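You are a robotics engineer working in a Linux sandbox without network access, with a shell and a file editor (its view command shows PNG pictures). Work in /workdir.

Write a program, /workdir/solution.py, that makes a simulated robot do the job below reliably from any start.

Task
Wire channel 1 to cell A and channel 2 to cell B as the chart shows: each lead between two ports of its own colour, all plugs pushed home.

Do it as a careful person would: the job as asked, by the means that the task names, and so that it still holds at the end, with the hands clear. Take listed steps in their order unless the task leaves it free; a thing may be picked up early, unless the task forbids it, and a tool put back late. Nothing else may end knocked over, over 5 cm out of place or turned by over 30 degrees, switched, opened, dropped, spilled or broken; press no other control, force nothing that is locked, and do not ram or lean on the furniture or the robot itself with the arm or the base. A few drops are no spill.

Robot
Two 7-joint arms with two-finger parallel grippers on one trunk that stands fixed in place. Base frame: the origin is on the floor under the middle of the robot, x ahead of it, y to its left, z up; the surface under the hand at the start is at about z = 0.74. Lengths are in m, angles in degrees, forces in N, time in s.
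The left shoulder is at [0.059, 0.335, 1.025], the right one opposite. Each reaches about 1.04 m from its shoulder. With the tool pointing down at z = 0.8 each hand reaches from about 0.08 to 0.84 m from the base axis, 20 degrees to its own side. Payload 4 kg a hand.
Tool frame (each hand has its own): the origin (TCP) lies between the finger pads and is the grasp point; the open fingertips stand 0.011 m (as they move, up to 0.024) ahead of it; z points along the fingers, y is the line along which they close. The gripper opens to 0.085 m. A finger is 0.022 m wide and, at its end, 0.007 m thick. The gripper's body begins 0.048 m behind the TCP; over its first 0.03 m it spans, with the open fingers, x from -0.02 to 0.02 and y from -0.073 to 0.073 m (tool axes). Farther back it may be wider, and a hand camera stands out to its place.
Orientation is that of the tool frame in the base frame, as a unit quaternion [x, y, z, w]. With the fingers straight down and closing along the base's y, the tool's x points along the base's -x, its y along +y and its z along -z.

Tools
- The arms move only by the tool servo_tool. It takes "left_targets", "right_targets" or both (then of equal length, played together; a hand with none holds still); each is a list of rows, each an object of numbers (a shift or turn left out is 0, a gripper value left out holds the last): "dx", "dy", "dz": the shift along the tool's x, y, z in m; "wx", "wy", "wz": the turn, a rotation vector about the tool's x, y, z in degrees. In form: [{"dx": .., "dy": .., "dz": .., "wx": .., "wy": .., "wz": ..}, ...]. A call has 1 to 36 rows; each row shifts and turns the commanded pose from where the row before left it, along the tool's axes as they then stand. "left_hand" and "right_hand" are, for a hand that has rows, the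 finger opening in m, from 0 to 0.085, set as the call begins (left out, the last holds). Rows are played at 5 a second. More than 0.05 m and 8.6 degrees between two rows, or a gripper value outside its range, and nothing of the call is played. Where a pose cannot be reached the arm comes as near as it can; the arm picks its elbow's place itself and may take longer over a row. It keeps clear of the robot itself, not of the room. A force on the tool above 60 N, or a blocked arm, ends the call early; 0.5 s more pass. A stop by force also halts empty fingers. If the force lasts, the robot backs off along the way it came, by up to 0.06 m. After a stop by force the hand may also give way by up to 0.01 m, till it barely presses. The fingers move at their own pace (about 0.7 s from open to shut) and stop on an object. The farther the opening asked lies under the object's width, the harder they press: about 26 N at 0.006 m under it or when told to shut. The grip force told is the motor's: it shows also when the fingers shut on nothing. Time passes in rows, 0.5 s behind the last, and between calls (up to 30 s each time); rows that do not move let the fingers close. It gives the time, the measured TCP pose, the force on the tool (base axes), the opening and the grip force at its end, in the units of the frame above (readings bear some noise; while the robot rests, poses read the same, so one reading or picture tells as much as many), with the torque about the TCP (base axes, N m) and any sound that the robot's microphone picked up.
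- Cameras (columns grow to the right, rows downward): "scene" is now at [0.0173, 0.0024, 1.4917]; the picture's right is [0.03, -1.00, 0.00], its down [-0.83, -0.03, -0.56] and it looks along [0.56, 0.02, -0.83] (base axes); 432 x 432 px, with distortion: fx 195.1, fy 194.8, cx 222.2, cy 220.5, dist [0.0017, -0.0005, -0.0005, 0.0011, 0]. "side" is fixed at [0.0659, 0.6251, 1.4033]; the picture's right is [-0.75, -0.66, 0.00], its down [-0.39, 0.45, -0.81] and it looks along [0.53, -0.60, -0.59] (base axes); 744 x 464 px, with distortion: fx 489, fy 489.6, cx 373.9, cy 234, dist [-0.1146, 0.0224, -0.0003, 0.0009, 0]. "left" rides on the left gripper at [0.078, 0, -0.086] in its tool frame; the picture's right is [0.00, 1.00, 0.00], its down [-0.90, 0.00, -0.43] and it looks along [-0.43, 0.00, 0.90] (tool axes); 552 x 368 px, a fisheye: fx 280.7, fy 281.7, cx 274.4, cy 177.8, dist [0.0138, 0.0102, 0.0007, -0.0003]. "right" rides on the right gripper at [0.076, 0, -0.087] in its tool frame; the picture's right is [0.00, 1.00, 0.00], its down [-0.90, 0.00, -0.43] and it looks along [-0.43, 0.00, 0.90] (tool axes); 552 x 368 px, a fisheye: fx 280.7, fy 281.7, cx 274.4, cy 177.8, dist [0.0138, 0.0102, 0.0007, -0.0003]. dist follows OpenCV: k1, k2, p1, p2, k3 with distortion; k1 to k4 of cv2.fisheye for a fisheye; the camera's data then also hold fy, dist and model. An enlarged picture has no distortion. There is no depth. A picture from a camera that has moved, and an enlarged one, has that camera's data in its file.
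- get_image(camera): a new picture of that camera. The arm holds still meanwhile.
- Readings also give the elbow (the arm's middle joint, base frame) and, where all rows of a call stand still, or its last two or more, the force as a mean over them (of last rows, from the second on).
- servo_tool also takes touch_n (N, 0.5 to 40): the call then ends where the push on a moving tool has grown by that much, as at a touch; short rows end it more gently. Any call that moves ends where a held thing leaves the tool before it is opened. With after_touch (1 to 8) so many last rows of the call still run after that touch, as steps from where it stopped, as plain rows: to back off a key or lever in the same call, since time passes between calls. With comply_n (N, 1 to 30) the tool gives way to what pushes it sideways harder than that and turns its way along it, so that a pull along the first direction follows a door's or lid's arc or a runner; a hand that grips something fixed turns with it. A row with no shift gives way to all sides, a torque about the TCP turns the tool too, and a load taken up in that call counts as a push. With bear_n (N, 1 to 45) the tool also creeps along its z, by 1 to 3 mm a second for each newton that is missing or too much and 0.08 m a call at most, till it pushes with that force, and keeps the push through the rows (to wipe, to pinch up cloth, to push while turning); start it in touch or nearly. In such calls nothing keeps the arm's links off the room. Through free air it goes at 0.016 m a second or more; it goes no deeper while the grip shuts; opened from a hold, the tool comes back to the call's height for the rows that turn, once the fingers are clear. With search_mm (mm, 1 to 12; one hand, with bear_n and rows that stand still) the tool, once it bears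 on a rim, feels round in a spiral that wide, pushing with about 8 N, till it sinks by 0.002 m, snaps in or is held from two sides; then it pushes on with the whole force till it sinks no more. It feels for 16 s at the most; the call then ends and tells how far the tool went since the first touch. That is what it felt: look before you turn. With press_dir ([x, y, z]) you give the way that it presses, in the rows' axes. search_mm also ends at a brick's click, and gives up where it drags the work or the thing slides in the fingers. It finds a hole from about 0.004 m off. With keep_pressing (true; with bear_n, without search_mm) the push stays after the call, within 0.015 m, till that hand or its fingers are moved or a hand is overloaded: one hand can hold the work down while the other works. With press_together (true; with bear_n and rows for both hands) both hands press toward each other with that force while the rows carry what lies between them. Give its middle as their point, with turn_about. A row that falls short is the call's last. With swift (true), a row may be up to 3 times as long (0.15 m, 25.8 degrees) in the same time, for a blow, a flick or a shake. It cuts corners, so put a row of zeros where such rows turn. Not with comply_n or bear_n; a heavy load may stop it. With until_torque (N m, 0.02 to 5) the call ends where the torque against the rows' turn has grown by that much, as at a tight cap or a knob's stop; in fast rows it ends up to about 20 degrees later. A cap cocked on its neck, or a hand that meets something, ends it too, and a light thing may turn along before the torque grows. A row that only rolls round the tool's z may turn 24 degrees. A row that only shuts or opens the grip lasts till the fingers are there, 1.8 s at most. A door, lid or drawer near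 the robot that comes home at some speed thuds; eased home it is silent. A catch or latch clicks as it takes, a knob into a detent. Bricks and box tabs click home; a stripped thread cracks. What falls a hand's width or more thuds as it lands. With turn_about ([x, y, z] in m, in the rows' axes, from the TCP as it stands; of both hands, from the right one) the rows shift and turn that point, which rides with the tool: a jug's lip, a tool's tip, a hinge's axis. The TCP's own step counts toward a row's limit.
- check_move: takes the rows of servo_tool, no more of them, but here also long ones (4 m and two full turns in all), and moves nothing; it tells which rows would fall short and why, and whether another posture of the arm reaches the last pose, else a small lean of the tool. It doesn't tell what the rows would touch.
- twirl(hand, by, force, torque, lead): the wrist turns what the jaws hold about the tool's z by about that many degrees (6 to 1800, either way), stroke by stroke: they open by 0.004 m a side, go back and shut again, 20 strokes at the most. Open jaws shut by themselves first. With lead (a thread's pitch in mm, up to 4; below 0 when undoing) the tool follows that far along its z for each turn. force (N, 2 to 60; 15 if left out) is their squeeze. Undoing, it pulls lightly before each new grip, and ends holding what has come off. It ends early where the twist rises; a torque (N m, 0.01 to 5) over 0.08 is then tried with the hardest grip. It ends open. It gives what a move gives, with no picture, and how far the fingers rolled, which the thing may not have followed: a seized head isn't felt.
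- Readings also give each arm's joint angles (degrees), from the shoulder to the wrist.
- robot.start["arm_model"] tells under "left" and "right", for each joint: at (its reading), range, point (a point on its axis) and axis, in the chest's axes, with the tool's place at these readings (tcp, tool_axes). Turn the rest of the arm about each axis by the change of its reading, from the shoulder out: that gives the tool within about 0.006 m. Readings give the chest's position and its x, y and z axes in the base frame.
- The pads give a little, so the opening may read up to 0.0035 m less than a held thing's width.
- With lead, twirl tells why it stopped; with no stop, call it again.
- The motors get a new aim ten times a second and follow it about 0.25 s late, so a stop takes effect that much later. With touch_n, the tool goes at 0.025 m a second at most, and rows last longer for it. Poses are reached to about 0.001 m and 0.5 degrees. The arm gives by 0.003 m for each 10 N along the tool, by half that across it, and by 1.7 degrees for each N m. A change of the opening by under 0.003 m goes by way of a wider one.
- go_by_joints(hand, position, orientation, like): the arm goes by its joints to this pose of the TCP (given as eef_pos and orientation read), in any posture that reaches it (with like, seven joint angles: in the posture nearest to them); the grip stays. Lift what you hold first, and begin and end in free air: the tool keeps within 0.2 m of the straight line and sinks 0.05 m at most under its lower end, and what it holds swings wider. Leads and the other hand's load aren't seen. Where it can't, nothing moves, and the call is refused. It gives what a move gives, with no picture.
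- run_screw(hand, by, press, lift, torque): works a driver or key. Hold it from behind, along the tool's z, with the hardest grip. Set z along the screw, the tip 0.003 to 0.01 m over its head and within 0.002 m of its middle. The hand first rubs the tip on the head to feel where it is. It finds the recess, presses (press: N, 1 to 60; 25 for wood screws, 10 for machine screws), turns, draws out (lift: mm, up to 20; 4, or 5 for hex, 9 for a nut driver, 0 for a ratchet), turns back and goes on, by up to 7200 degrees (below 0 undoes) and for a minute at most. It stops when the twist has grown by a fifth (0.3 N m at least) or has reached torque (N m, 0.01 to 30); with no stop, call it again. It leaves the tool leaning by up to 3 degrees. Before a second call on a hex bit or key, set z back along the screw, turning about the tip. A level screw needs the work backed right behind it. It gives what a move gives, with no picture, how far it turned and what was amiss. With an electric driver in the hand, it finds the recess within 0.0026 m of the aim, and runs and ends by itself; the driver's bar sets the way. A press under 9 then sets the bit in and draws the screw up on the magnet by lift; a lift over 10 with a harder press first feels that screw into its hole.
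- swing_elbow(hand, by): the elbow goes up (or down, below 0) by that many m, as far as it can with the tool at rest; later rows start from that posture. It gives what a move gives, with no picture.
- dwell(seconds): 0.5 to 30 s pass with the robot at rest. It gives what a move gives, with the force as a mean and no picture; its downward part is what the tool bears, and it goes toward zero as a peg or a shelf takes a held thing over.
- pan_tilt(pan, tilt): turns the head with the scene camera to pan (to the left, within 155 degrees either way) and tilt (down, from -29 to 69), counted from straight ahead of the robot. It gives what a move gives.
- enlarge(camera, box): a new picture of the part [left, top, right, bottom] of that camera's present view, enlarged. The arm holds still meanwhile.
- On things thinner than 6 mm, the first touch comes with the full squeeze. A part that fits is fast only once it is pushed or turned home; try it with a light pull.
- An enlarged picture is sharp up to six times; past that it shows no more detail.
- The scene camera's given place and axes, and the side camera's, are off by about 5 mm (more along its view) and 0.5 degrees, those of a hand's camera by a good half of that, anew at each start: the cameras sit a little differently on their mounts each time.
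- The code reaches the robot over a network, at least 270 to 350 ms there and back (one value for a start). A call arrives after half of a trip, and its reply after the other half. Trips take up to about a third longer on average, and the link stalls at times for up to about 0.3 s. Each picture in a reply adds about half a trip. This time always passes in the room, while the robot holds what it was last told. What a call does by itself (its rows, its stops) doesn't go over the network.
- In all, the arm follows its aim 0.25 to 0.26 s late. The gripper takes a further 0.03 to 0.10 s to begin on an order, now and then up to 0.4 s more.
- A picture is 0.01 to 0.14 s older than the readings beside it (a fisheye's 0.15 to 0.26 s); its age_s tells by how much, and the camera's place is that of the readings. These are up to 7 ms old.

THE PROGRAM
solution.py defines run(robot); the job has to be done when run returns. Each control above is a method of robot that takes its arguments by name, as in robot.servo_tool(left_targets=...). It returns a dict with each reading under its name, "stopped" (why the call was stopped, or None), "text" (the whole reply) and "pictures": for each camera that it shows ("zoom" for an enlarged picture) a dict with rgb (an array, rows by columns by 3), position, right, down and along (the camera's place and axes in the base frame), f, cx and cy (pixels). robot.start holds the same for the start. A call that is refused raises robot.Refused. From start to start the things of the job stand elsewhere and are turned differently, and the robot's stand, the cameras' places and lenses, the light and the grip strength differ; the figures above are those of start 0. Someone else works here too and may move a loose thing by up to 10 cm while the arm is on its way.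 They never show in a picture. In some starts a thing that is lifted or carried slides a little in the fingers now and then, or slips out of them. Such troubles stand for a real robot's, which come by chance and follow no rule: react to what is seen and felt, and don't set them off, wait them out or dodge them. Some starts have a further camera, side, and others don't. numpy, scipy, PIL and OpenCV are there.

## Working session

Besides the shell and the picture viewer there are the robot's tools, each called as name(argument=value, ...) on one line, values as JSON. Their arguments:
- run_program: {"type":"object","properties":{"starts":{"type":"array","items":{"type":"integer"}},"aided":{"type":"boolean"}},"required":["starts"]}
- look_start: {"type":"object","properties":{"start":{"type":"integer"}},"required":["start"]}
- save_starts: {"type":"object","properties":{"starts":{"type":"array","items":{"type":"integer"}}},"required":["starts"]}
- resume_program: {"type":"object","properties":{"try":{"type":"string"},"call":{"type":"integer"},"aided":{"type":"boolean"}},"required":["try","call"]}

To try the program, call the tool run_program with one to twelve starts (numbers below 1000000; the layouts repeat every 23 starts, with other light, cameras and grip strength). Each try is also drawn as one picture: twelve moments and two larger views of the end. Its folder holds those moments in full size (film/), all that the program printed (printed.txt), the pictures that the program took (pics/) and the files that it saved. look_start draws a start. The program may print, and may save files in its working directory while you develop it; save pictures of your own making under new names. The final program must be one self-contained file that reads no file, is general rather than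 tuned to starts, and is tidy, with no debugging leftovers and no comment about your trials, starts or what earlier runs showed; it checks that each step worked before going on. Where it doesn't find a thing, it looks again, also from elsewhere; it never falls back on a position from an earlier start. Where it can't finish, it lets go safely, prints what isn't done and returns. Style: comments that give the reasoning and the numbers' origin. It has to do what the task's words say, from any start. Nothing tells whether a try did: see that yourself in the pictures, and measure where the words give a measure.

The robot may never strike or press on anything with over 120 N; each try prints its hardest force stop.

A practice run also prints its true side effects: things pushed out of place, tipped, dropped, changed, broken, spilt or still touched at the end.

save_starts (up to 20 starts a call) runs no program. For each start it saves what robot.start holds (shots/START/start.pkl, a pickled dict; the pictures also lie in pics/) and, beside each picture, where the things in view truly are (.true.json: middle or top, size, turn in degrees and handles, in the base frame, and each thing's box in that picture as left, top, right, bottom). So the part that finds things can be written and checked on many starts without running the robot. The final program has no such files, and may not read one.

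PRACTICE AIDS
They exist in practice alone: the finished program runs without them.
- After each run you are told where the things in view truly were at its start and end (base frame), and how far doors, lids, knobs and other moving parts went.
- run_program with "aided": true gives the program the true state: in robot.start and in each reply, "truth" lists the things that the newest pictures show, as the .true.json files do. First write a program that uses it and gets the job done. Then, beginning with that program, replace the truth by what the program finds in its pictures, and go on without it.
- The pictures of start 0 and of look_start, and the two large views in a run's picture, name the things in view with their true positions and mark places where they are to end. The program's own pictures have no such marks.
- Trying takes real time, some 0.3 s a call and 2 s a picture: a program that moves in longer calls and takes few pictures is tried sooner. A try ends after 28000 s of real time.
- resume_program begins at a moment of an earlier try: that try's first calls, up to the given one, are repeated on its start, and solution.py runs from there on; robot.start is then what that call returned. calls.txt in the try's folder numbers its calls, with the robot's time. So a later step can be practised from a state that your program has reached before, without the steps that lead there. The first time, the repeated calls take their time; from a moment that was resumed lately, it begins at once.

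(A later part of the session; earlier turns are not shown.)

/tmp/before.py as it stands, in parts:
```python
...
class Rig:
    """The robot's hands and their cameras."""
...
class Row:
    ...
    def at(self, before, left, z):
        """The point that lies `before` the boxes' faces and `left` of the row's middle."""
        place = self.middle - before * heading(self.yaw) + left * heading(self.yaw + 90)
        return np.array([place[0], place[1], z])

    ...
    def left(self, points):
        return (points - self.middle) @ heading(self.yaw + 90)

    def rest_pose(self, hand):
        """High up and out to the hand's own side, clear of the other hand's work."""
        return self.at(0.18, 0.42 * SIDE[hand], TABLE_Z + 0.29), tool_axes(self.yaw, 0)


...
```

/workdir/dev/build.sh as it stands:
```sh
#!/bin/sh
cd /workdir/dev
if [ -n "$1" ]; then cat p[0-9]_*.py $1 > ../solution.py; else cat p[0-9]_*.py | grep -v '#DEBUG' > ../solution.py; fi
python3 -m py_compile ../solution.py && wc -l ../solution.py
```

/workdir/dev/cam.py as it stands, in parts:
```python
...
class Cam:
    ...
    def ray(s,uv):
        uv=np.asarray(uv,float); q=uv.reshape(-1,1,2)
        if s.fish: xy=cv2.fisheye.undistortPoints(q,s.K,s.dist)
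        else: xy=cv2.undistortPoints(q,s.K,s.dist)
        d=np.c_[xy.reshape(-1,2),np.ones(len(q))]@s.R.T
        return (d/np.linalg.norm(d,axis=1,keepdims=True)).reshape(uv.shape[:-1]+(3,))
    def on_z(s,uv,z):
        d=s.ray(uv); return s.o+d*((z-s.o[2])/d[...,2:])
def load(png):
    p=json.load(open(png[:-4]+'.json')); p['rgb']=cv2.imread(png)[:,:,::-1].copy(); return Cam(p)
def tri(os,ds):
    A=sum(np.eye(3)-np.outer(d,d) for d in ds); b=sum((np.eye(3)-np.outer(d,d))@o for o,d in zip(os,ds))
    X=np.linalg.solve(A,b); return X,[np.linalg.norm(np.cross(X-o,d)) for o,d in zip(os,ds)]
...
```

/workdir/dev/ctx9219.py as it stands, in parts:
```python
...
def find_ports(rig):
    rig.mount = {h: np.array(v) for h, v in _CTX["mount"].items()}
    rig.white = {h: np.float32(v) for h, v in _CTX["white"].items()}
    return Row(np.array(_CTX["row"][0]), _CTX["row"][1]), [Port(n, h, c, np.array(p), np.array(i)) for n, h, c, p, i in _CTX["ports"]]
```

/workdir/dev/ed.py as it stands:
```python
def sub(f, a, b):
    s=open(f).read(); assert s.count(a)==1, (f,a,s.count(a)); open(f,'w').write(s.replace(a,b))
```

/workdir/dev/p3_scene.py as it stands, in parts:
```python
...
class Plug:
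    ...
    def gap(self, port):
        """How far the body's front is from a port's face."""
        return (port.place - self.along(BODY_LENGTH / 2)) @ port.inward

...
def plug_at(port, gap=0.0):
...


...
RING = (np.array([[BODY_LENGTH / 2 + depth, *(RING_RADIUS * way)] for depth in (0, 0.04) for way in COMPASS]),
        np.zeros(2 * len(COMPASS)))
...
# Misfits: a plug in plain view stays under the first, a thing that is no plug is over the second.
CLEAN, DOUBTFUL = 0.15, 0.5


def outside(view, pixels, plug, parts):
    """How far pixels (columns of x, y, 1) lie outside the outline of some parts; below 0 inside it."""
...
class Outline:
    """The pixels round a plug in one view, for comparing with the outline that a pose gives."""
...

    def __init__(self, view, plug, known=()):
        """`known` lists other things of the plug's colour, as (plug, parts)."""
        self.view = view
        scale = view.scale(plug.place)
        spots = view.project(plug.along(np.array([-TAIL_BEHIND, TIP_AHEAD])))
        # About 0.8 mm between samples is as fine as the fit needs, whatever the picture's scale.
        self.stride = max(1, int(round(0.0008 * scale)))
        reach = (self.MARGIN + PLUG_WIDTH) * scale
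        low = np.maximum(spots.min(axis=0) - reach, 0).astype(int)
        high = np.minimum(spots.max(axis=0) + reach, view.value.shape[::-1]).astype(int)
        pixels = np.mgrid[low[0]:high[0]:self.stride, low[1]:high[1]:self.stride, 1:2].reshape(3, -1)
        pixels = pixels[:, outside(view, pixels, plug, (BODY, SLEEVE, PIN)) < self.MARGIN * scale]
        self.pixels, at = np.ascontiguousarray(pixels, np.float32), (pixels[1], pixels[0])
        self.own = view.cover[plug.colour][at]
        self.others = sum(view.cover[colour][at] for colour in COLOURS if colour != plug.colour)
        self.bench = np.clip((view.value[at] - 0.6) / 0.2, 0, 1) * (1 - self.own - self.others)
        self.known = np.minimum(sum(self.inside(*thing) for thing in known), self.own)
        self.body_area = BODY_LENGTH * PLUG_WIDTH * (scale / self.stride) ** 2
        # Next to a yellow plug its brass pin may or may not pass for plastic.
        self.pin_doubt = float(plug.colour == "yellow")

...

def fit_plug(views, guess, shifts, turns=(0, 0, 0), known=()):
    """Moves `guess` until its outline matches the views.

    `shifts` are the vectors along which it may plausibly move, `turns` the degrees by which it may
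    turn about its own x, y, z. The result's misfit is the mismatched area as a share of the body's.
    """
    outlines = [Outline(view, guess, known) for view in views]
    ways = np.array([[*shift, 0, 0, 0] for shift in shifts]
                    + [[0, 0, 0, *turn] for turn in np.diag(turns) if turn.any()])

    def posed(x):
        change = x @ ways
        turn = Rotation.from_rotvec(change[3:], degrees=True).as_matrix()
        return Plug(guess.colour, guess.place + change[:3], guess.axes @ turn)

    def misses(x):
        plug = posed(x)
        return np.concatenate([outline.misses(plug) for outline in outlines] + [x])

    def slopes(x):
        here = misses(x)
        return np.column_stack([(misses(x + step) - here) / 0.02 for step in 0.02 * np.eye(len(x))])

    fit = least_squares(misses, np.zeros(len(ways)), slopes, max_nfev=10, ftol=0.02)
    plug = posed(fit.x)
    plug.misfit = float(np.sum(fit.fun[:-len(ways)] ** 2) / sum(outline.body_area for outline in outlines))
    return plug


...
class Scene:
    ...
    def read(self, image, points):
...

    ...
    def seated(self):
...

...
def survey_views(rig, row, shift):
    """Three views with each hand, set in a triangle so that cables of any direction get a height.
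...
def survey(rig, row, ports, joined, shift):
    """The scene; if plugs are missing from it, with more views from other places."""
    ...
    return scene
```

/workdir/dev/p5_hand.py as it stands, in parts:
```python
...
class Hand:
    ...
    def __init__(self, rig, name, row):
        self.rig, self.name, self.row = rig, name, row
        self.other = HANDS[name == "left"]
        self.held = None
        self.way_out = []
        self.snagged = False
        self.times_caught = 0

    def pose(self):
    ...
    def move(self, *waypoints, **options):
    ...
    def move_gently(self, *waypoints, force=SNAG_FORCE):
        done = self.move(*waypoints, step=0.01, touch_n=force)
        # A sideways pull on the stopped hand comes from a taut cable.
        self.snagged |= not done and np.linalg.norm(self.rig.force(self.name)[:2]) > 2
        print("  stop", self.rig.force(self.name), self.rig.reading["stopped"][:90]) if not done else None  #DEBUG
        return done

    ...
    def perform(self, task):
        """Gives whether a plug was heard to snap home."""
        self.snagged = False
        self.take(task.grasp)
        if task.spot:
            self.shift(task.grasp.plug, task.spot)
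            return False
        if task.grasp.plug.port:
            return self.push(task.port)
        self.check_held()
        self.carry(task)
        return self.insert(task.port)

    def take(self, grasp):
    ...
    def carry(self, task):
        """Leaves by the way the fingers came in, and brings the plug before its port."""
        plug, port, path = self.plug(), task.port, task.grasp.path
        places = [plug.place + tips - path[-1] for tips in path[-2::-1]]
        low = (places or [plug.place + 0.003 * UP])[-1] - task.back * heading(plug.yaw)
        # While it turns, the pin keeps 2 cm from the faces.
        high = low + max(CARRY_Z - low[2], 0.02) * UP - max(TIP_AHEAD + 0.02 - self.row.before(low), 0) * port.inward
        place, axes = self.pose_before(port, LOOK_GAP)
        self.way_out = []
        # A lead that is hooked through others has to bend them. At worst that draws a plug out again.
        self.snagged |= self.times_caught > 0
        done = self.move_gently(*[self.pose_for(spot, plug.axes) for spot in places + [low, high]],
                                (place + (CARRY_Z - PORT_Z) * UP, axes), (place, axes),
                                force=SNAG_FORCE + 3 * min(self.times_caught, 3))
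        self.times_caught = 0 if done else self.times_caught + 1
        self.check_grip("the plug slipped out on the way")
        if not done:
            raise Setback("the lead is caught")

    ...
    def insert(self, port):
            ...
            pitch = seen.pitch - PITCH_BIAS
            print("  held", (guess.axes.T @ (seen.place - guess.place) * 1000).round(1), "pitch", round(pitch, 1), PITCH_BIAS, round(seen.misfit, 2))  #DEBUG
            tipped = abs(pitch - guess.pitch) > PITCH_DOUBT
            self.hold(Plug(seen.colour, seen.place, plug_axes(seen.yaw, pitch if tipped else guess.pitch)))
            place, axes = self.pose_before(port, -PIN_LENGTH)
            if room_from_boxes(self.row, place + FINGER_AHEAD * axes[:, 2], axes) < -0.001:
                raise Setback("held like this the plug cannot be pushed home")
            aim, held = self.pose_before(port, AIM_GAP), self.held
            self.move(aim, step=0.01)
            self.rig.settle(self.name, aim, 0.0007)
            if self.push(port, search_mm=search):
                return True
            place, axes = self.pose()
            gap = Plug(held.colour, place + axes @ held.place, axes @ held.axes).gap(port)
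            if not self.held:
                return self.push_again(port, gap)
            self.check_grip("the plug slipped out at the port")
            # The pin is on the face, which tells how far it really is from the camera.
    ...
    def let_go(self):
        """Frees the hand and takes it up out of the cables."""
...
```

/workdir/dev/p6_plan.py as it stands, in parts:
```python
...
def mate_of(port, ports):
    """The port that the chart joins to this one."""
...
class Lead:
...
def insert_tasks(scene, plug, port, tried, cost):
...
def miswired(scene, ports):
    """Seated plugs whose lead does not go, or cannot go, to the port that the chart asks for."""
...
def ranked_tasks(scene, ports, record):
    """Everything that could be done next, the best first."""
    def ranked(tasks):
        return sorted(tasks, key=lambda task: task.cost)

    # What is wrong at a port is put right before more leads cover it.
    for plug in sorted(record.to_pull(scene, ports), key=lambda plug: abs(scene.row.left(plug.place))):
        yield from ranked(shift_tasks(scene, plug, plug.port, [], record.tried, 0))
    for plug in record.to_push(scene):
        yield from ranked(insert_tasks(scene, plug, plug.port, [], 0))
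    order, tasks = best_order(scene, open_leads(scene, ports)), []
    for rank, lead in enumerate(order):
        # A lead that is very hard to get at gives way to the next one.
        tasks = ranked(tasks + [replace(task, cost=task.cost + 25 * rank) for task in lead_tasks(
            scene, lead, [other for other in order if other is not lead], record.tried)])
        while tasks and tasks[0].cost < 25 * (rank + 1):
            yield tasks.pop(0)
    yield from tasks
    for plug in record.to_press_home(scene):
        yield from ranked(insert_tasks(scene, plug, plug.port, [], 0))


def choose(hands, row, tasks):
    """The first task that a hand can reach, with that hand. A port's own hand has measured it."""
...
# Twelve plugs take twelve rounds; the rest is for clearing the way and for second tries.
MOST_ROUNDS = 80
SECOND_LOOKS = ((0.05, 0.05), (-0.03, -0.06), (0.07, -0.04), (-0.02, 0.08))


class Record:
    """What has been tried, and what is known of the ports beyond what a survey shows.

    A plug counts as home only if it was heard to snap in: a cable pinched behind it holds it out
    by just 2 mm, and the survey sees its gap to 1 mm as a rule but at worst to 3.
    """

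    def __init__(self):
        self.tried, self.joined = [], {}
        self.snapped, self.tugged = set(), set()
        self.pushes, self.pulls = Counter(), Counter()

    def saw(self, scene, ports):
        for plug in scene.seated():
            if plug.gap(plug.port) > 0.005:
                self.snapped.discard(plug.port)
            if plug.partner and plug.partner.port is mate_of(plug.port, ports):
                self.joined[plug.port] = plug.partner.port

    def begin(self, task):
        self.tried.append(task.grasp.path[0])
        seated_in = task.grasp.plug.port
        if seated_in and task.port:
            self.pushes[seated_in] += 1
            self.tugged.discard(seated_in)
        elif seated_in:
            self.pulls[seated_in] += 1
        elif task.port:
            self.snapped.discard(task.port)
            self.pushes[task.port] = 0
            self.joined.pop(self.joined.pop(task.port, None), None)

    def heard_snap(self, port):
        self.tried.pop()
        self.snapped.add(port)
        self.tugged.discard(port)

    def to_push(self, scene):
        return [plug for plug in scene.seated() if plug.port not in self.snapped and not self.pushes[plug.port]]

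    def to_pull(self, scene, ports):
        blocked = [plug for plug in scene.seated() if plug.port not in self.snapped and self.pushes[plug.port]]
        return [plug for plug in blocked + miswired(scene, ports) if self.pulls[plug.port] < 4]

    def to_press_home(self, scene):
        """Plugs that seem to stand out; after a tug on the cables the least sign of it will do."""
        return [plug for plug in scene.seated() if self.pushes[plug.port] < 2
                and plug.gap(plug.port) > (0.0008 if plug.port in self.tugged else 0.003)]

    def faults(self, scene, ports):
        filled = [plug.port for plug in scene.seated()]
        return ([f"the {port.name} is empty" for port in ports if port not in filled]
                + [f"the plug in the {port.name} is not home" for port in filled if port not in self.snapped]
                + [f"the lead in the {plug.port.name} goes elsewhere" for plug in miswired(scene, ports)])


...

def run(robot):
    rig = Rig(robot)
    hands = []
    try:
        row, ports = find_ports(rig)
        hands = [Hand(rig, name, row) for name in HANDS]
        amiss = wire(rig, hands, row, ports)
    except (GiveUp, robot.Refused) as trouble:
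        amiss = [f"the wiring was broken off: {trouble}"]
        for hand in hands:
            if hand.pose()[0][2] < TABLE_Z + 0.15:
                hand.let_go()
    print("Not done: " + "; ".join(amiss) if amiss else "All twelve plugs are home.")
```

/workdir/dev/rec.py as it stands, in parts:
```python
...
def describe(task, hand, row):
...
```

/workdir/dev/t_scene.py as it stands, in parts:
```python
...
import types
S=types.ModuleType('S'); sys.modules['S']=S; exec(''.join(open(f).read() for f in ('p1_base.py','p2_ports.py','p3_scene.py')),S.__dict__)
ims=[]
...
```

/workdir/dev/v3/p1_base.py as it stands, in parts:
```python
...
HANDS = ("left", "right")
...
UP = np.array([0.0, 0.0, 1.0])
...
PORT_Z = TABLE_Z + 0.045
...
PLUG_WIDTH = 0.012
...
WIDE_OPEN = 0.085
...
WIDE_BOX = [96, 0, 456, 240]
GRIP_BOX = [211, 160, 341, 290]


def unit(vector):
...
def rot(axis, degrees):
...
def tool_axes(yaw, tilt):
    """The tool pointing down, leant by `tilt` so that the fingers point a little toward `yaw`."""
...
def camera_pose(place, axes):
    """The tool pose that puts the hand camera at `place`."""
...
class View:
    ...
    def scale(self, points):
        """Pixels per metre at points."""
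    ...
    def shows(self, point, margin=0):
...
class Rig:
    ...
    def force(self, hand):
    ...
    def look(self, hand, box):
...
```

View /workdir/dev/m.png

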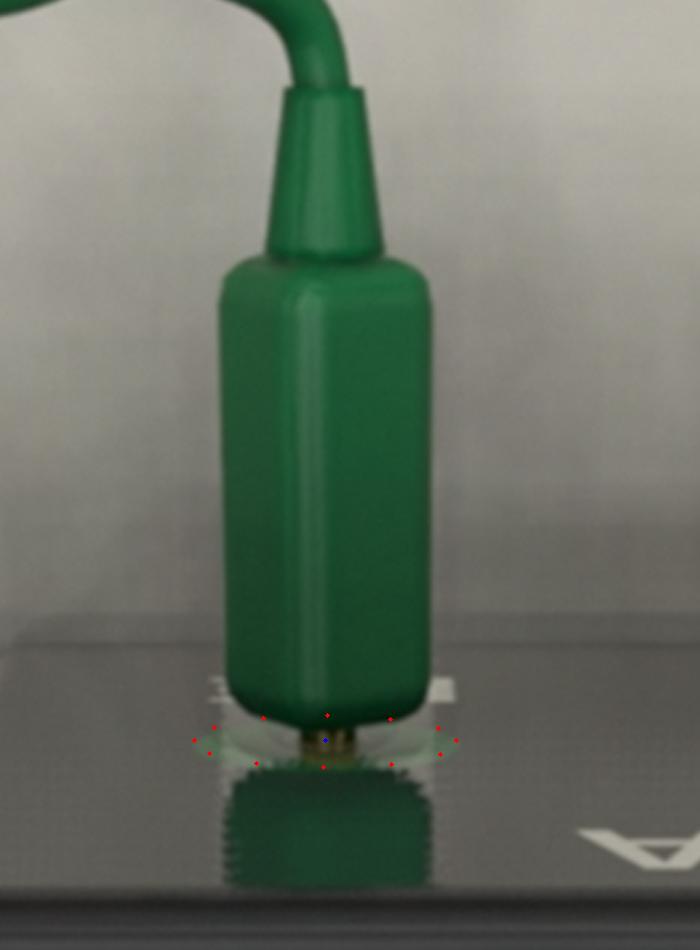

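```bash
cd /workdir/dev && grep -n -i "stop\|force" ../runs/017_start9219/calls.txt | head; tail -5 ../runs/017_start9219/calls.txt | cut -c1-200; mkdir -p v4 && cp p[0-9]_*.py v4/ && cat > e1.py <<'E'
from ed import sub
sub('p1_base.py', '''GRIP_BOX = [211, 160, 341, 290]
''', '''GRIP_BOX = [211, 160, 341, 290]
PORT_BOX = [219, 40, 329, 150]
''')
sub('p3_scene.py', '''    def __init__(self, view, plug, known=()):
        """`known` lists other things of the plug's colour, as (plug, parts)."""
''', '''    def __init__(self, view, plug, known=(), grain=OUTLINE_GRAIN):
        """`known` lists other things of the plug's colour, as (plug, parts)."""
''')
sub('p3_scene.py', '''        # About 0.8 mm between samples is as fine as the fit needs, whatever the picture's scale.
        self.stride = max(1, int(round(0.0008 * scale)))
''', '''        self.stride = max(1, int(round(grain * scale)))
''')
sub('p3_scene.py', '''CLEAN, DOUBTFUL = 0.15, 0.5
''', '''CLEAN, DOUBTFUL = 0.15, 0.5
# Samples of an outline this far apart place a plug well enough for grasping and aiming it.
OUTLINE_GRAIN = 0.0008
''')
sub('p3_scene.py', '''def fit_plug(views, guess, shifts, turns=(0, 0, 0), known=()):''', '''def fit_plug(views, guess, shifts, turns=(0, 0, 0), known=(), grain=OUTLINE_GRAIN):''')
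sub('p3_scene.py', '''    outlines = [Outline(view, guess, known) for view in views]''', '''    outlines = [Outline(view, guess, known, grain) for view in views]''')
open('p3_scene.py','a').write('''

def seen_home(rig, row, port):
    """Whether a seated plug is right up to the face, judged from enlarged views from above.

    The snap is no proof: it also sounds with a cable pinched behind the plug, which holds it out
    by 2 mm. A survey may miss that much; this look is good to 0.3 mm.
    """
    other, home = HANDS[port.hand == "left"], plug_at(port)
    # A cable of the plug's own colour may spoil one view, but hardly the next from the side.
    for aside in (0.0, 0.05, -0.05):
        axes = rot("z", row.yaw) @ rot("x", -220 * aside) @ tool_axes(0, 0)
        stand = camera_pose(row.at(0.055, row.left(port.place) + aside, PORT_Z + 0.26), axes)
        rig.move({port.hand: [stand], other: [row.rest_pose(other)]}, grip=WIDE_OPEN, rest=2)
        view = rig.look(port.hand, PORT_BOX)
        plug = fit_plug([view], plug_at(port, HOME_GAP), [0.004 * port.inward, 0.002 * home.axes[:, 1]], (25, 0, 0),
                        [(home, [RING])], grain=0.0004)
        print("  close", port.name, aside, round(plug.gap(port) * 1000, 1), round(plug.misfit, 2))  #DEBUG
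        if plug.misfit < DOUBTFUL and plug.gap(port) < HOME_GAP:
            return True
    return False
''')
sub('p3_scene.py', '''# Samples of an outline''', '''# A plug that is seen to stand off the face by less than this is home.
HOME_GAP = 0.001
# Samples of an outline''')

sub('p5_hand.py', '''        self.snagged = False
        self.times_caught = 0
''', '''        self.times_caught = 0
''')
sub('p5_hand.py', '''        # A sideways pull on the stopped hand comes from a taut cable.
        self.snagged |= not done and np.linalg.norm(self.rig.force(self.name)[:2]) > 2
''', '')
sub('p5_hand.py', '''        self.snagged = False
        self.take(''', '''        self.take(''')
sub('p5_hand.py', '''        self.snagged |= self.times_caught > 0
''', '')
sub('p5_hand.py', '''            self.move(aim, step=0.01)
''', '''            # Going straight ahead, the plug would push a cable that spans the port up to the face
            # and pinch it there. Coming down from above, it leaves such a cable under its body.
            self.move(*[(place + 1.5 * PLUG_WIDTH * UP, axes) for place, axes in (self.pose(), aim)], aim, step=0.01)
''')

s=open('p6_plan.py').read()
a=s.index('class Record:'); b=s.index('def run(robot):')
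s=s[:a]+'''class Record:
    """What has been tried, and what is known of the ports beyond what a survey shows."""

    def __init__(self):
        self.tried, self.joined, self.home = [], {}, set()
        self.pushes, self.pulls = Counter(), Counter()

    def take_stock(self, rig, scene, ports):
        for plug in scene.seated():
            port = plug.port
            if plug.partner and plug.partner.port is mate_of(port, ports):
                self.joined[port] = plug.partner.port
            # A tug on its cable can draw a plug out again, so in the end all get a second look.
            if plug.gap(port) > 2.5 * HOME_GAP or len(scene.seated()) == len(ports):
                self.home.discard(port)
            if port not in self.home and seen_home(rig, scene.row, port):
                self.home.add(port)
                self.pushes[port] = 0

    def begin(self, task):
        self.tried.append(task.grasp.path[0])
        seated_in = task.grasp.plug.port
        if seated_in:
            (self.pushes if task.port else self.pulls)[seated_in] += 1
        elif task.port:
            self.home.discard(task.port)
            self.pushes[task.port] = 0
            self.joined.pop(self.joined.pop(task.port, None), None)

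    def standing_out(self, scene):
        return [plug for plug in scene.seated() if plug.port not in self.home]

    def to_push(self, scene):
        return [plug for plug in self.standing_out(scene) if self.pushes[plug.port] < MOST_PUSHES]

    def to_pull(self, scene, ports):
        """What pushing does not bring home has something behind it."""
        blocked = [plug for plug in self.standing_out(scene) if self.pushes[plug.port] >= MOST_PUSHES]
        return [plug for plug in blocked + miswired(scene, ports) if self.pulls[plug.port] < MOST_PULLS]

    def faults(self, scene, ports):
        filled = [plug.port for plug in scene.seated()]
        return ([f"the {port.name} is empty" for port in ports if port not in filled]
                + [f"the plug in the {plug.port.name} is not home" for plug in self.standing_out(scene)]
                + [f"the lead in the {plug.port.name} goes elsewhere" for plug in miswired(scene, ports)])


def wire(rig, hands, row, ports):
    """Works until the wiring is seen to be complete; gives what is still amiss."""
    record, idle = Record(), 0
    for count in itertools.count():
        scene = survey(rig, row, ports, record.joined, SECOND_LOOKS[count % len(SECOND_LOOKS)])
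        record.take_stock(rig, scene, ports)
        hand, task = choose(hands, row, ranked_tasks(scene, ports, record))
        idle = 0 if task else idle + 1
        faults = record.faults(scene, ports)
        if count == MOST_ROUNDS or idle > len(SECOND_LOOKS) or not (task or faults):
            print("gaps", [round(float(plug.gap(plug.port)) * 1000, 1) for plug in scene.seated()])  #DEBUG
            return faults
        if not task:
            continue
        describe(task, hand, row)  #DEBUG
        record.begin(task)
        try:
            # Only grasps that led nowhere are to be avoided later.
            if hand.perform(task):
                record.tried.pop()
        except Setback as setback:
            print(f"Trying again, as {setback}.")
        hand.let_go()


'''+s[b:]
open('p6_plan.py','w').write(s)
sub('p6_plan.py', '''    yield from tasks
    for plug in record.to_press_home(scene):
        yield from ranked(insert_tasks(scene, plug, plug.port, [], 0))
''', '''    yield from tasks
''')
sub('p6_plan.py', '''MOST_ROUNDS = 80
''', '''MOST_ROUNDS, MOST_PUSHES, MOST_PULLS = 80, 2, 4
''')
E
python3 e1.py && ./build.sh rec.py && grep -n "snagged\|tugged\|snapped" p*.py; cat sm.py
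```

```text
464 1047.1 s enlarge
465 1048.9 s servo_tool
466 1049.3 s enlarge
467 1051.1 s servo_tool
468 1051.4 s enlarge
1763 ../solution.py
p5_hand.py:217:        plug, snapped = self.plug(), "snap" in str(reading.get("heard"))
p5_hand.py:219:        if snapped or plug.gap(port) < PIN_LENGTH - 0.008:
p5_hand.py:221:        return snapped
import sys,re
for d in sys.argv[1:]:
    print('==',d); cur=''
    for l in open('/workdir/runs/%s/notes.txt'%d):
        l=l.rstrip()
        if l.startswith('S'):
            w=l.split()
            if cur: print(cur)
            cur=w[0]+('' if w[4]==w[6]==w[10]=='12' else '(%s/%s/%s)'%(w[4],w[6],w[10]))+':'+w[8]
        elif l.startswith('T'): cur+=re.sub(r' +',' ',l[1:]).replace(' back 0','').replace(' stalk 0','').replace(' z6 ',' ').replace(' p0 ',' ').replace(' p-0 ',' ').replace(' tilt 18','').replace(' open 26','').replace(' entry [-3. 0.]','').replace(' entry [-3. -0.]','').replace('from ','').replace('cost ','c')
        elif l.startswith('  in'): cur+=' +' if 'snap' in l else ' [no snap %s]'%l.split('[')[1].split()[0]
        elif l.startswith('  stop'): cur+=' STOP'+l[6:l.index(']')+1]
        elif l.startswith(('  !','  unreach')): cur+=l[1:]
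        elif not l.startswith(' '): cur+=' | '+l
    print(cur)
```

```bash
cd /workdir/dev && python3 - <<'E'
import pickle, numpy as np
np.set_printoptions(precision=3,suppress=True)
o=pickle.load(open('../runs/017_start9219/close.pkl','rb'))
for i,p in o: print(i,np.array(p['position']),np.array(p['along']))
E
ls ../runs/017_start9219/film; sed -n 444,470p ../runs/017_start9219/calls.txt | cut -c1-200
```

```text
0 [0.617 0.371 1.045] [ 0.428 -0.001 -0.904]
1 [0.615 0.329 1.046] [ 0.433  0.003 -0.901]
2 [0.617 0.288 1.045] [ 0.425  0.002 -0.905]
3 [0.616 0.212 1.044] [ 0.43   0.001 -0.903]
4 [0.617 0.173 1.046] [ 0.43   0.001 -0.903]
5 [0.617 0.131 1.046] [ 0.431  0.002 -0.902]
6 [0.588 0.007 1.053] [ 0.433  0.006 -0.901]
7 [0.588 0.007 1.052] [ 0.433  0.006 -0.901]
8 [ 0.6   -0.008  1.047] [ 0.437  0.008 -0.899]
9 [ 0.616 -0.093  1.046] [ 0.433 -0.003 -0.901]
10 [ 0.616 -0.136  1.045] [ 0.432  0.003 -0.902]
11 [ 0.617 -0.177  1.046] [ 0.424  0.002 -0.906]
00_0s.png
01_36s.png
02_62s.png
03_116s.png
04_166s.png
05_208s.png
06_321s.png
07_417s.png
08_594s.png
09_843s.png
10_937s.png
11_1052s.png
444 1021.8 s servo_tool
445 1025.2 s servo_tool
446 1025.6 s enlarge
447 1027.4 s servo_tool
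448 1027.7 s enlarge
449 1029.5 s servo_tool
450 1029.8 s enlarge
451 1031.7 s servo_tool
452 1032.0 s enlarge
453 1033.9 s servo_tool
454 1034.2 s enlarge
455 1036.0 s servo_tool
456 1036.3 s enlarge
457 1040.4 s servo_tool
458 1040.7 s enlarge
459 1042.1 s servo_tool
460 1042.5 s enlarge
461 1044.3 s servo_tool
462 1044.7 s enlarge
463 1046.8 s servo_tool
464 1047.1 s enlarge
465 1048.9 s servo_tool
466 1049.3 s enlarge
467 1051.1 s servo_tool
468 1051.4 s enlarge
```

View /workdir/runs/017_start9219/film.png

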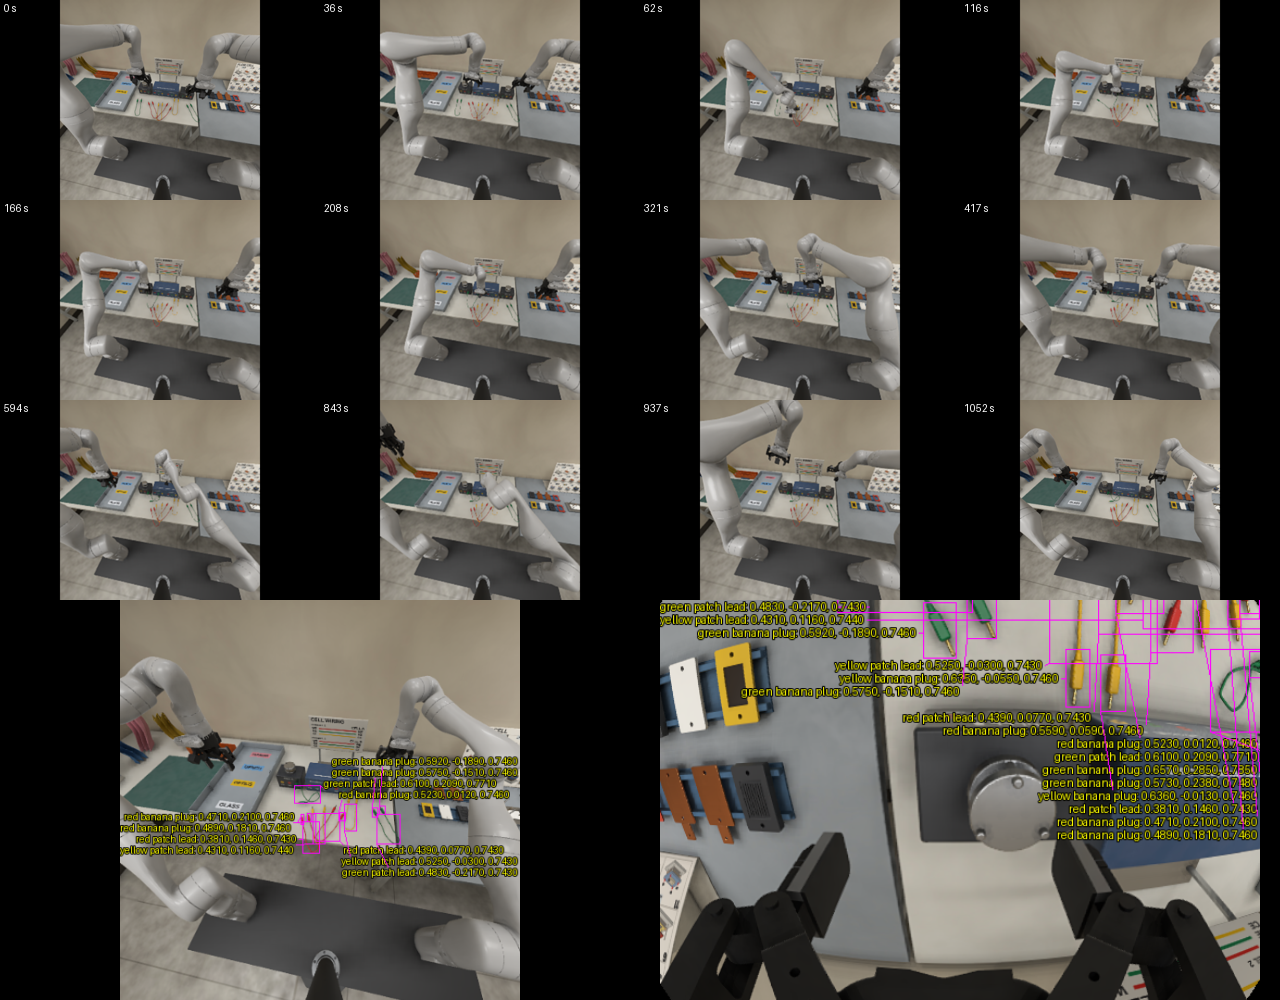

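```bash
cd /workdir && ls runs/017_start9219/pics | tail -8; ls runs/017_start9219/pics | wc -l; ls shots | head -30; python3 - <<'E'
import json,glob
for s in ('19','0'):
    for f in glob.glob('/workdir/shots/%s/pics/*scene*.true.json'%s)+glob.glob('/workdir/shots/%s/*scene*.true.json'%s):
        t=json.load(open(f))
        t=t if isinstance(t,list) else t.get('things',t)
        print(s,[ (x['name'],x.get('centre'),x.get('size')) for x in t if 'lead' not in x['name'] and 'plug' not in x['name']])
E
```

```text
515_zoom.json
515_zoom.png
517_zoom.json
517_zoom.png
519_zoom.json
519_zoom.png
521_zoom.json
521_zoom.png
24
0
1
10
11
12
13
14
15
16
17
18
19
2
20
21
22
3
4
5
6
7
8
9
19 []
0 []
```

View /workdir/start0/pics/000_side.png

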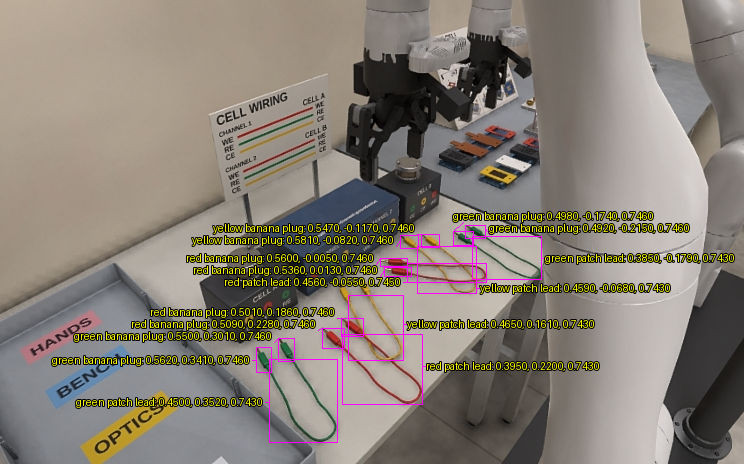

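```bash
cd /workdir/dev && cat cam.py | head -50; python3 - <<'E'
import cv2
im=cv2.imread('../shots/0/pics/'+sorted(__import__('os').listdir('../shots/0/pics'))[0]) if 0 else None
import glob
print(glob.glob('../shots/0/pics/*'))
f=[g for g in glob.glob('../shots/0/pics/*scene.png')][0]
im=cv2.imread(f)[90:220,170:300]
cv2.imwrite('m.png',cv2.resize(im,None,fx=6,fy=6,interpolation=cv2.INTER_CUBIC))
E
```

```text
import numpy as np, cv2, json, pickle
class Cam:
    def __init__(s,p):
        s.p=p; s.o=np.array(p['position'],float)
        M=np.array([p['right'],p['down'],p['along']],float).T
        U,_,Vt=np.linalg.svd(M); s.R=U@Vt
        s.K=np.array([[p['f'],0,p['cx']],[0,p.get('fy',p['f']),p['cy']],[0,0,1.]])
        s.dist=np.array(p['dist'],float) if 'dist' in p and p['dist'] is not None else None
        s.fish=p.get('model')=='fisheye'; s.rgb=p.get('rgb')
    def project(s,X):
        X=np.asarray(X,float); c=(X.reshape(-1,3)-s.o)@s.R
        if s.fish:
            r=np.hypot(c[:,0],c[:,1])+1e-12; th=np.arctan2(r,c[:,2]); k=s.dist
            d=th*(1+k[0]*th**2+k[1]*th**4+k[2]*th**6+k[3]*th**8); xy=c[:,:2]*(d/r)[:,None]
        else:
            xy=c[:,:2]/c[:,2:]
            if s.dist is not None:
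                k=s.dist;x,y=xy.T;r2=x*x+y*y;g=1+k[0]*r2+k[1]*r2**2+k[4]*r2**3
                xy=np.c_[x*g+2*k[2]*x*y+k[3]*(r2+2*x*x),y*g+k[2]*(r2+2*y*y)+2*k[3]*x*y]
        return (xy*[s.K[0,0],s.K[1,1]]+s.K[:2,2]).reshape(X.shape[:-1]+(2,))
    def ray(s,uv):
        uv=np.asarray(uv,float); q=uv.reshape(-1,1,2)
        if s.fish: xy=cv2.fisheye.undistortPoints(q,s.K,s.dist)
        else: xy=cv2.undistortPoints(q,s.K,s.dist)
        d=np.c_[xy.reshape(-1,2),np.ones(len(q))]@s.R.T
        return (d/np.linalg.norm(d,axis=1,keepdims=True)).reshape(uv.shape[:-1]+(3,))
    def on_z(s,uv,z):
        d=s.ray(uv); return s.o+d*((z-s.o[2])/d[...,2:])
def load(png):
    p=json.load(open(png[:-4]+'.json')); p['rgb']=cv2.imread(png)[:,:,::-1].copy(); return Cam(p)
def tri(os,ds):
    A=sum(np.eye(3)-np.outer(d,d) for d in ds); b=sum((np.eye(3)-np.outer(d,d))@o for o,d in zip(os,ds))
    X=np.linalg.solve(A,b); return X,[np.linalg.norm(np.cross(X-o,d)) for o,d in zip(os,ds)]
def rect(c,o,ex,ey,w,h,res):
    u,v=np.meshgrid(np.arange(w)*res,np.arange(h)*res)
    X=np.array(o)+u[...,None]*np.array(ex)+v[...,None]*np.array(ey)
    uv=c.project(X).astype(np.float32)
    return cv2.remap(c.rgb,uv[...,0],uv[...,1],cv2.INTER_CUBIC)
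['../shots/0/pics/000_scene.png', '../shots/0/pics/000_left.json', '../shots/0/pics/000_left.png', '../shots/0/pics/000_side.true.json', '../shots/0/pics/000_scene.json', '../shots/0/pics/000_scene.true.json', '../shots/0/pics/000_right.true.json', '../shots/0/pics/000_right.png', '../shots/0/pics/000_left.true.json', '../shots/0/pics/000_side.json', '../shots/0/pics/000_right.json', '../shots/0/pics/000_side.png']
```

View /workdir/dev/m.png

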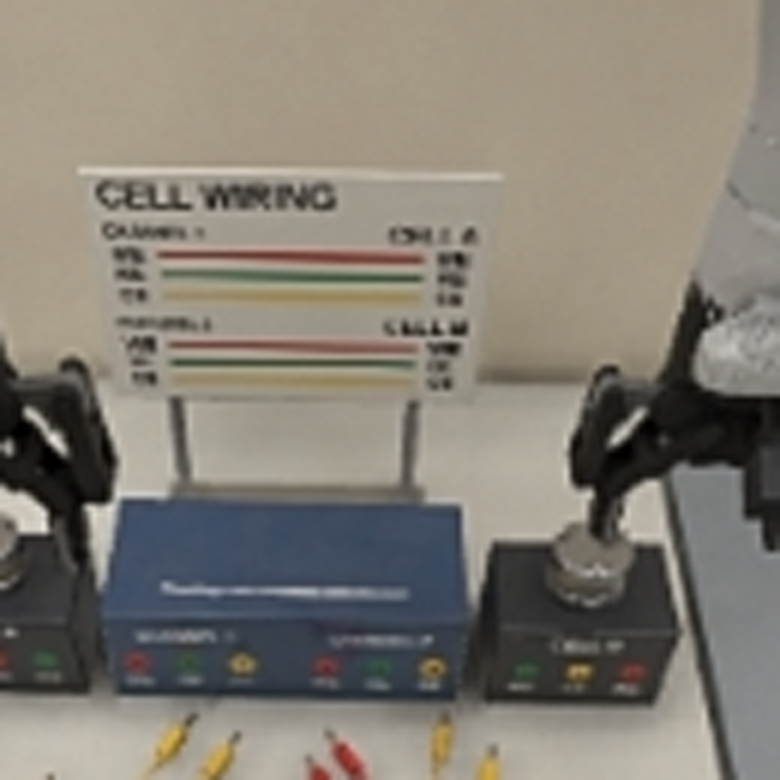

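```bash
cd /workdir/dev && python3 - <<'E'
from cam import *
np.set_printoptions(precision=3,suppress=True)
a=load('../shots/0/pics/000_scene.png'); b=load('../shots/0/pics/000_side.png')
sc=[(80,168),(503,176),(116,397),(470,404)]; sd=[(208,115),(328,73),(221,204),(331,160)]
for p,q in zip(sc,sd):
    p=np.array(p)/6+[170,90]-0.42
    print(tri([a.o,b.o],[a.ray(p),b.ray(np.array(q,float))]))
print(a.on_z(np.array([243,665])/6+[170,90]-0.42,0.785))
E
python3 - <<'E'
import json
for k in (509,511,513,515,517):
    try: print(k,json.load(open('/workdir/runs/017_start9219/pics/%d_zoom.json'%k)))
    except Exception as e: print(e)
E
```

```text
(array([0.844, 0.198, 1.056]), [np.float64(0.0034762256347143864), np.float64(0.0034762256347146323)])
(array([ 0.835, -0.1  ,  1.06 ]), [np.float64(0.0033835776573382407), np.float64(0.0033835776573380655)])
(array([0.855, 0.202, 0.857]), [np.float64(0.006000973268635677), np.float64(0.006000973268635737)])
(array([ 0.846, -0.101,  0.851]), [np.float64(0.004586043775145881), np.float64(0.004586043775146085)])
[0.613 0.08  0.785]
[Errno 2] No such file or directory: '/workdir/runs/017_start9219/pics/509_zoom.json'
511 {'position': [0.5877, 0.0069, 1.0529], 'right': [-0.0039, 1.0, 0.0052], 'down': [0.9014, 0.0012, 0.433], 'along': [0.433, 0.0063, -0.9014], 'f': 1260.3, 'cx': 277.8, 'cy': 676.6, 'age_s': 0.2}
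513 {'position': [0.5884, 0.0068, 1.0519], 'right': [-0.0039, 1.0, 0.0052], 'down': [0.9013, 0.0012, 0.4331], 'along': [0.4331, 0.0064, -0.9013], 'f': 1260.3, 'cx': 277.8, 'cy': 676.6, 'age_s': 0.213}
515 {'position': [0.6, -0.008, 1.0474], 'right': [-0.0028, 1.0, 0.007], 'down': [0.8994, -0.0006, 0.4371], 'along': [0.4371, 0.0076, -0.8994], 'f': 1260.3, 'cx': 277.8, 'cy': 676.6, 'age_s': 0.212}
517 {'position': [0.616, -0.0926, 1.0463], 'right': [0.0008, 1.0, -0.0031], 'down': [0.9012, 0.0006, 0.4334], 'along': [0.4334, -0.0032, -0.9012], 'f': 1260.3, 'cx': 277.8, 'cy': 676.6, 'age_s': 0.208}
```

```bash
cd /workdir/dev && cat > exp2.py <<'E'

def run(robot):
    rig = Rig(robot); row, ports = find_ports(rig); out = []
    survey_views(rig, row, (0, 0))
    for index in (5, 6, 7, 8, 11, 0, 6, 5):
        port = ports[index]
        other = HANDS[port.hand == "left"]
        for aside in (0.0, 0.05, -0.05):
            axes = rot("z", row.yaw) @ rot("x", -220 * aside) @ tool_axes(0, 0)
            stand = camera_pose(row.at(0.055, row.left(port.place) + aside, PORT_Z + 0.26), axes)
            rig.move({port.hand: [stand], other: [row.rest_pose(other)]}, grip=WIDE_OPEN, rest=2)
            miss = np.linalg.norm(rig.pose(port.hand)[0] - stand[0])
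            if miss > 0.004 or rig.reading["stopped"]:
                print(index, aside, round(miss, 3), rig.reading["stopped"], rig.reading[port.hand + "_elbow"], rig.force(port.hand))
    print("done", row.middle.round(3))
E
./build.sh exp2.py; python3 - <<'E'
import json,glob,numpy as np
for s in range(23):
    t=json.load(open('/workdir/shots/%d/pics/000_scene.true.json'%s))
    t=t if isinstance(t,list) else t.get('things',t)
    c=np.array([x['centre'] for x in t if 'plug' in x['name']]); print(s,c[:,0].max(),c[:,1].mean().round(3),end=' | ')
E
```

```text
1712 ../solution.py
0 0.581 0.048 | 1 0.639 -0.001 | 2 0.659 -0.024 | 3 0.591 0.025 | 4 0.633 0.038 | 5 0.579 -0.006 | 6 0.647 0.017 | 7 0.683 0.044 | 8 0.674 -0.02 | 9 0.635 0.043 | 10 0.626 0.101 | 11 0.574 0.012 | 12 0.632 -0.018 | 13 0.633 0.086 | 14 0.578 -0.101 | 15 0.703 0.007 | 16 0.683 -0.062 | 17 0.636 -0.126 | 18 0.691 0.086 | 19 0.636 0.086 | 20 0.591 -0.003 | 21 0.642 0.044 | 22 0.614 0.037 | 
```

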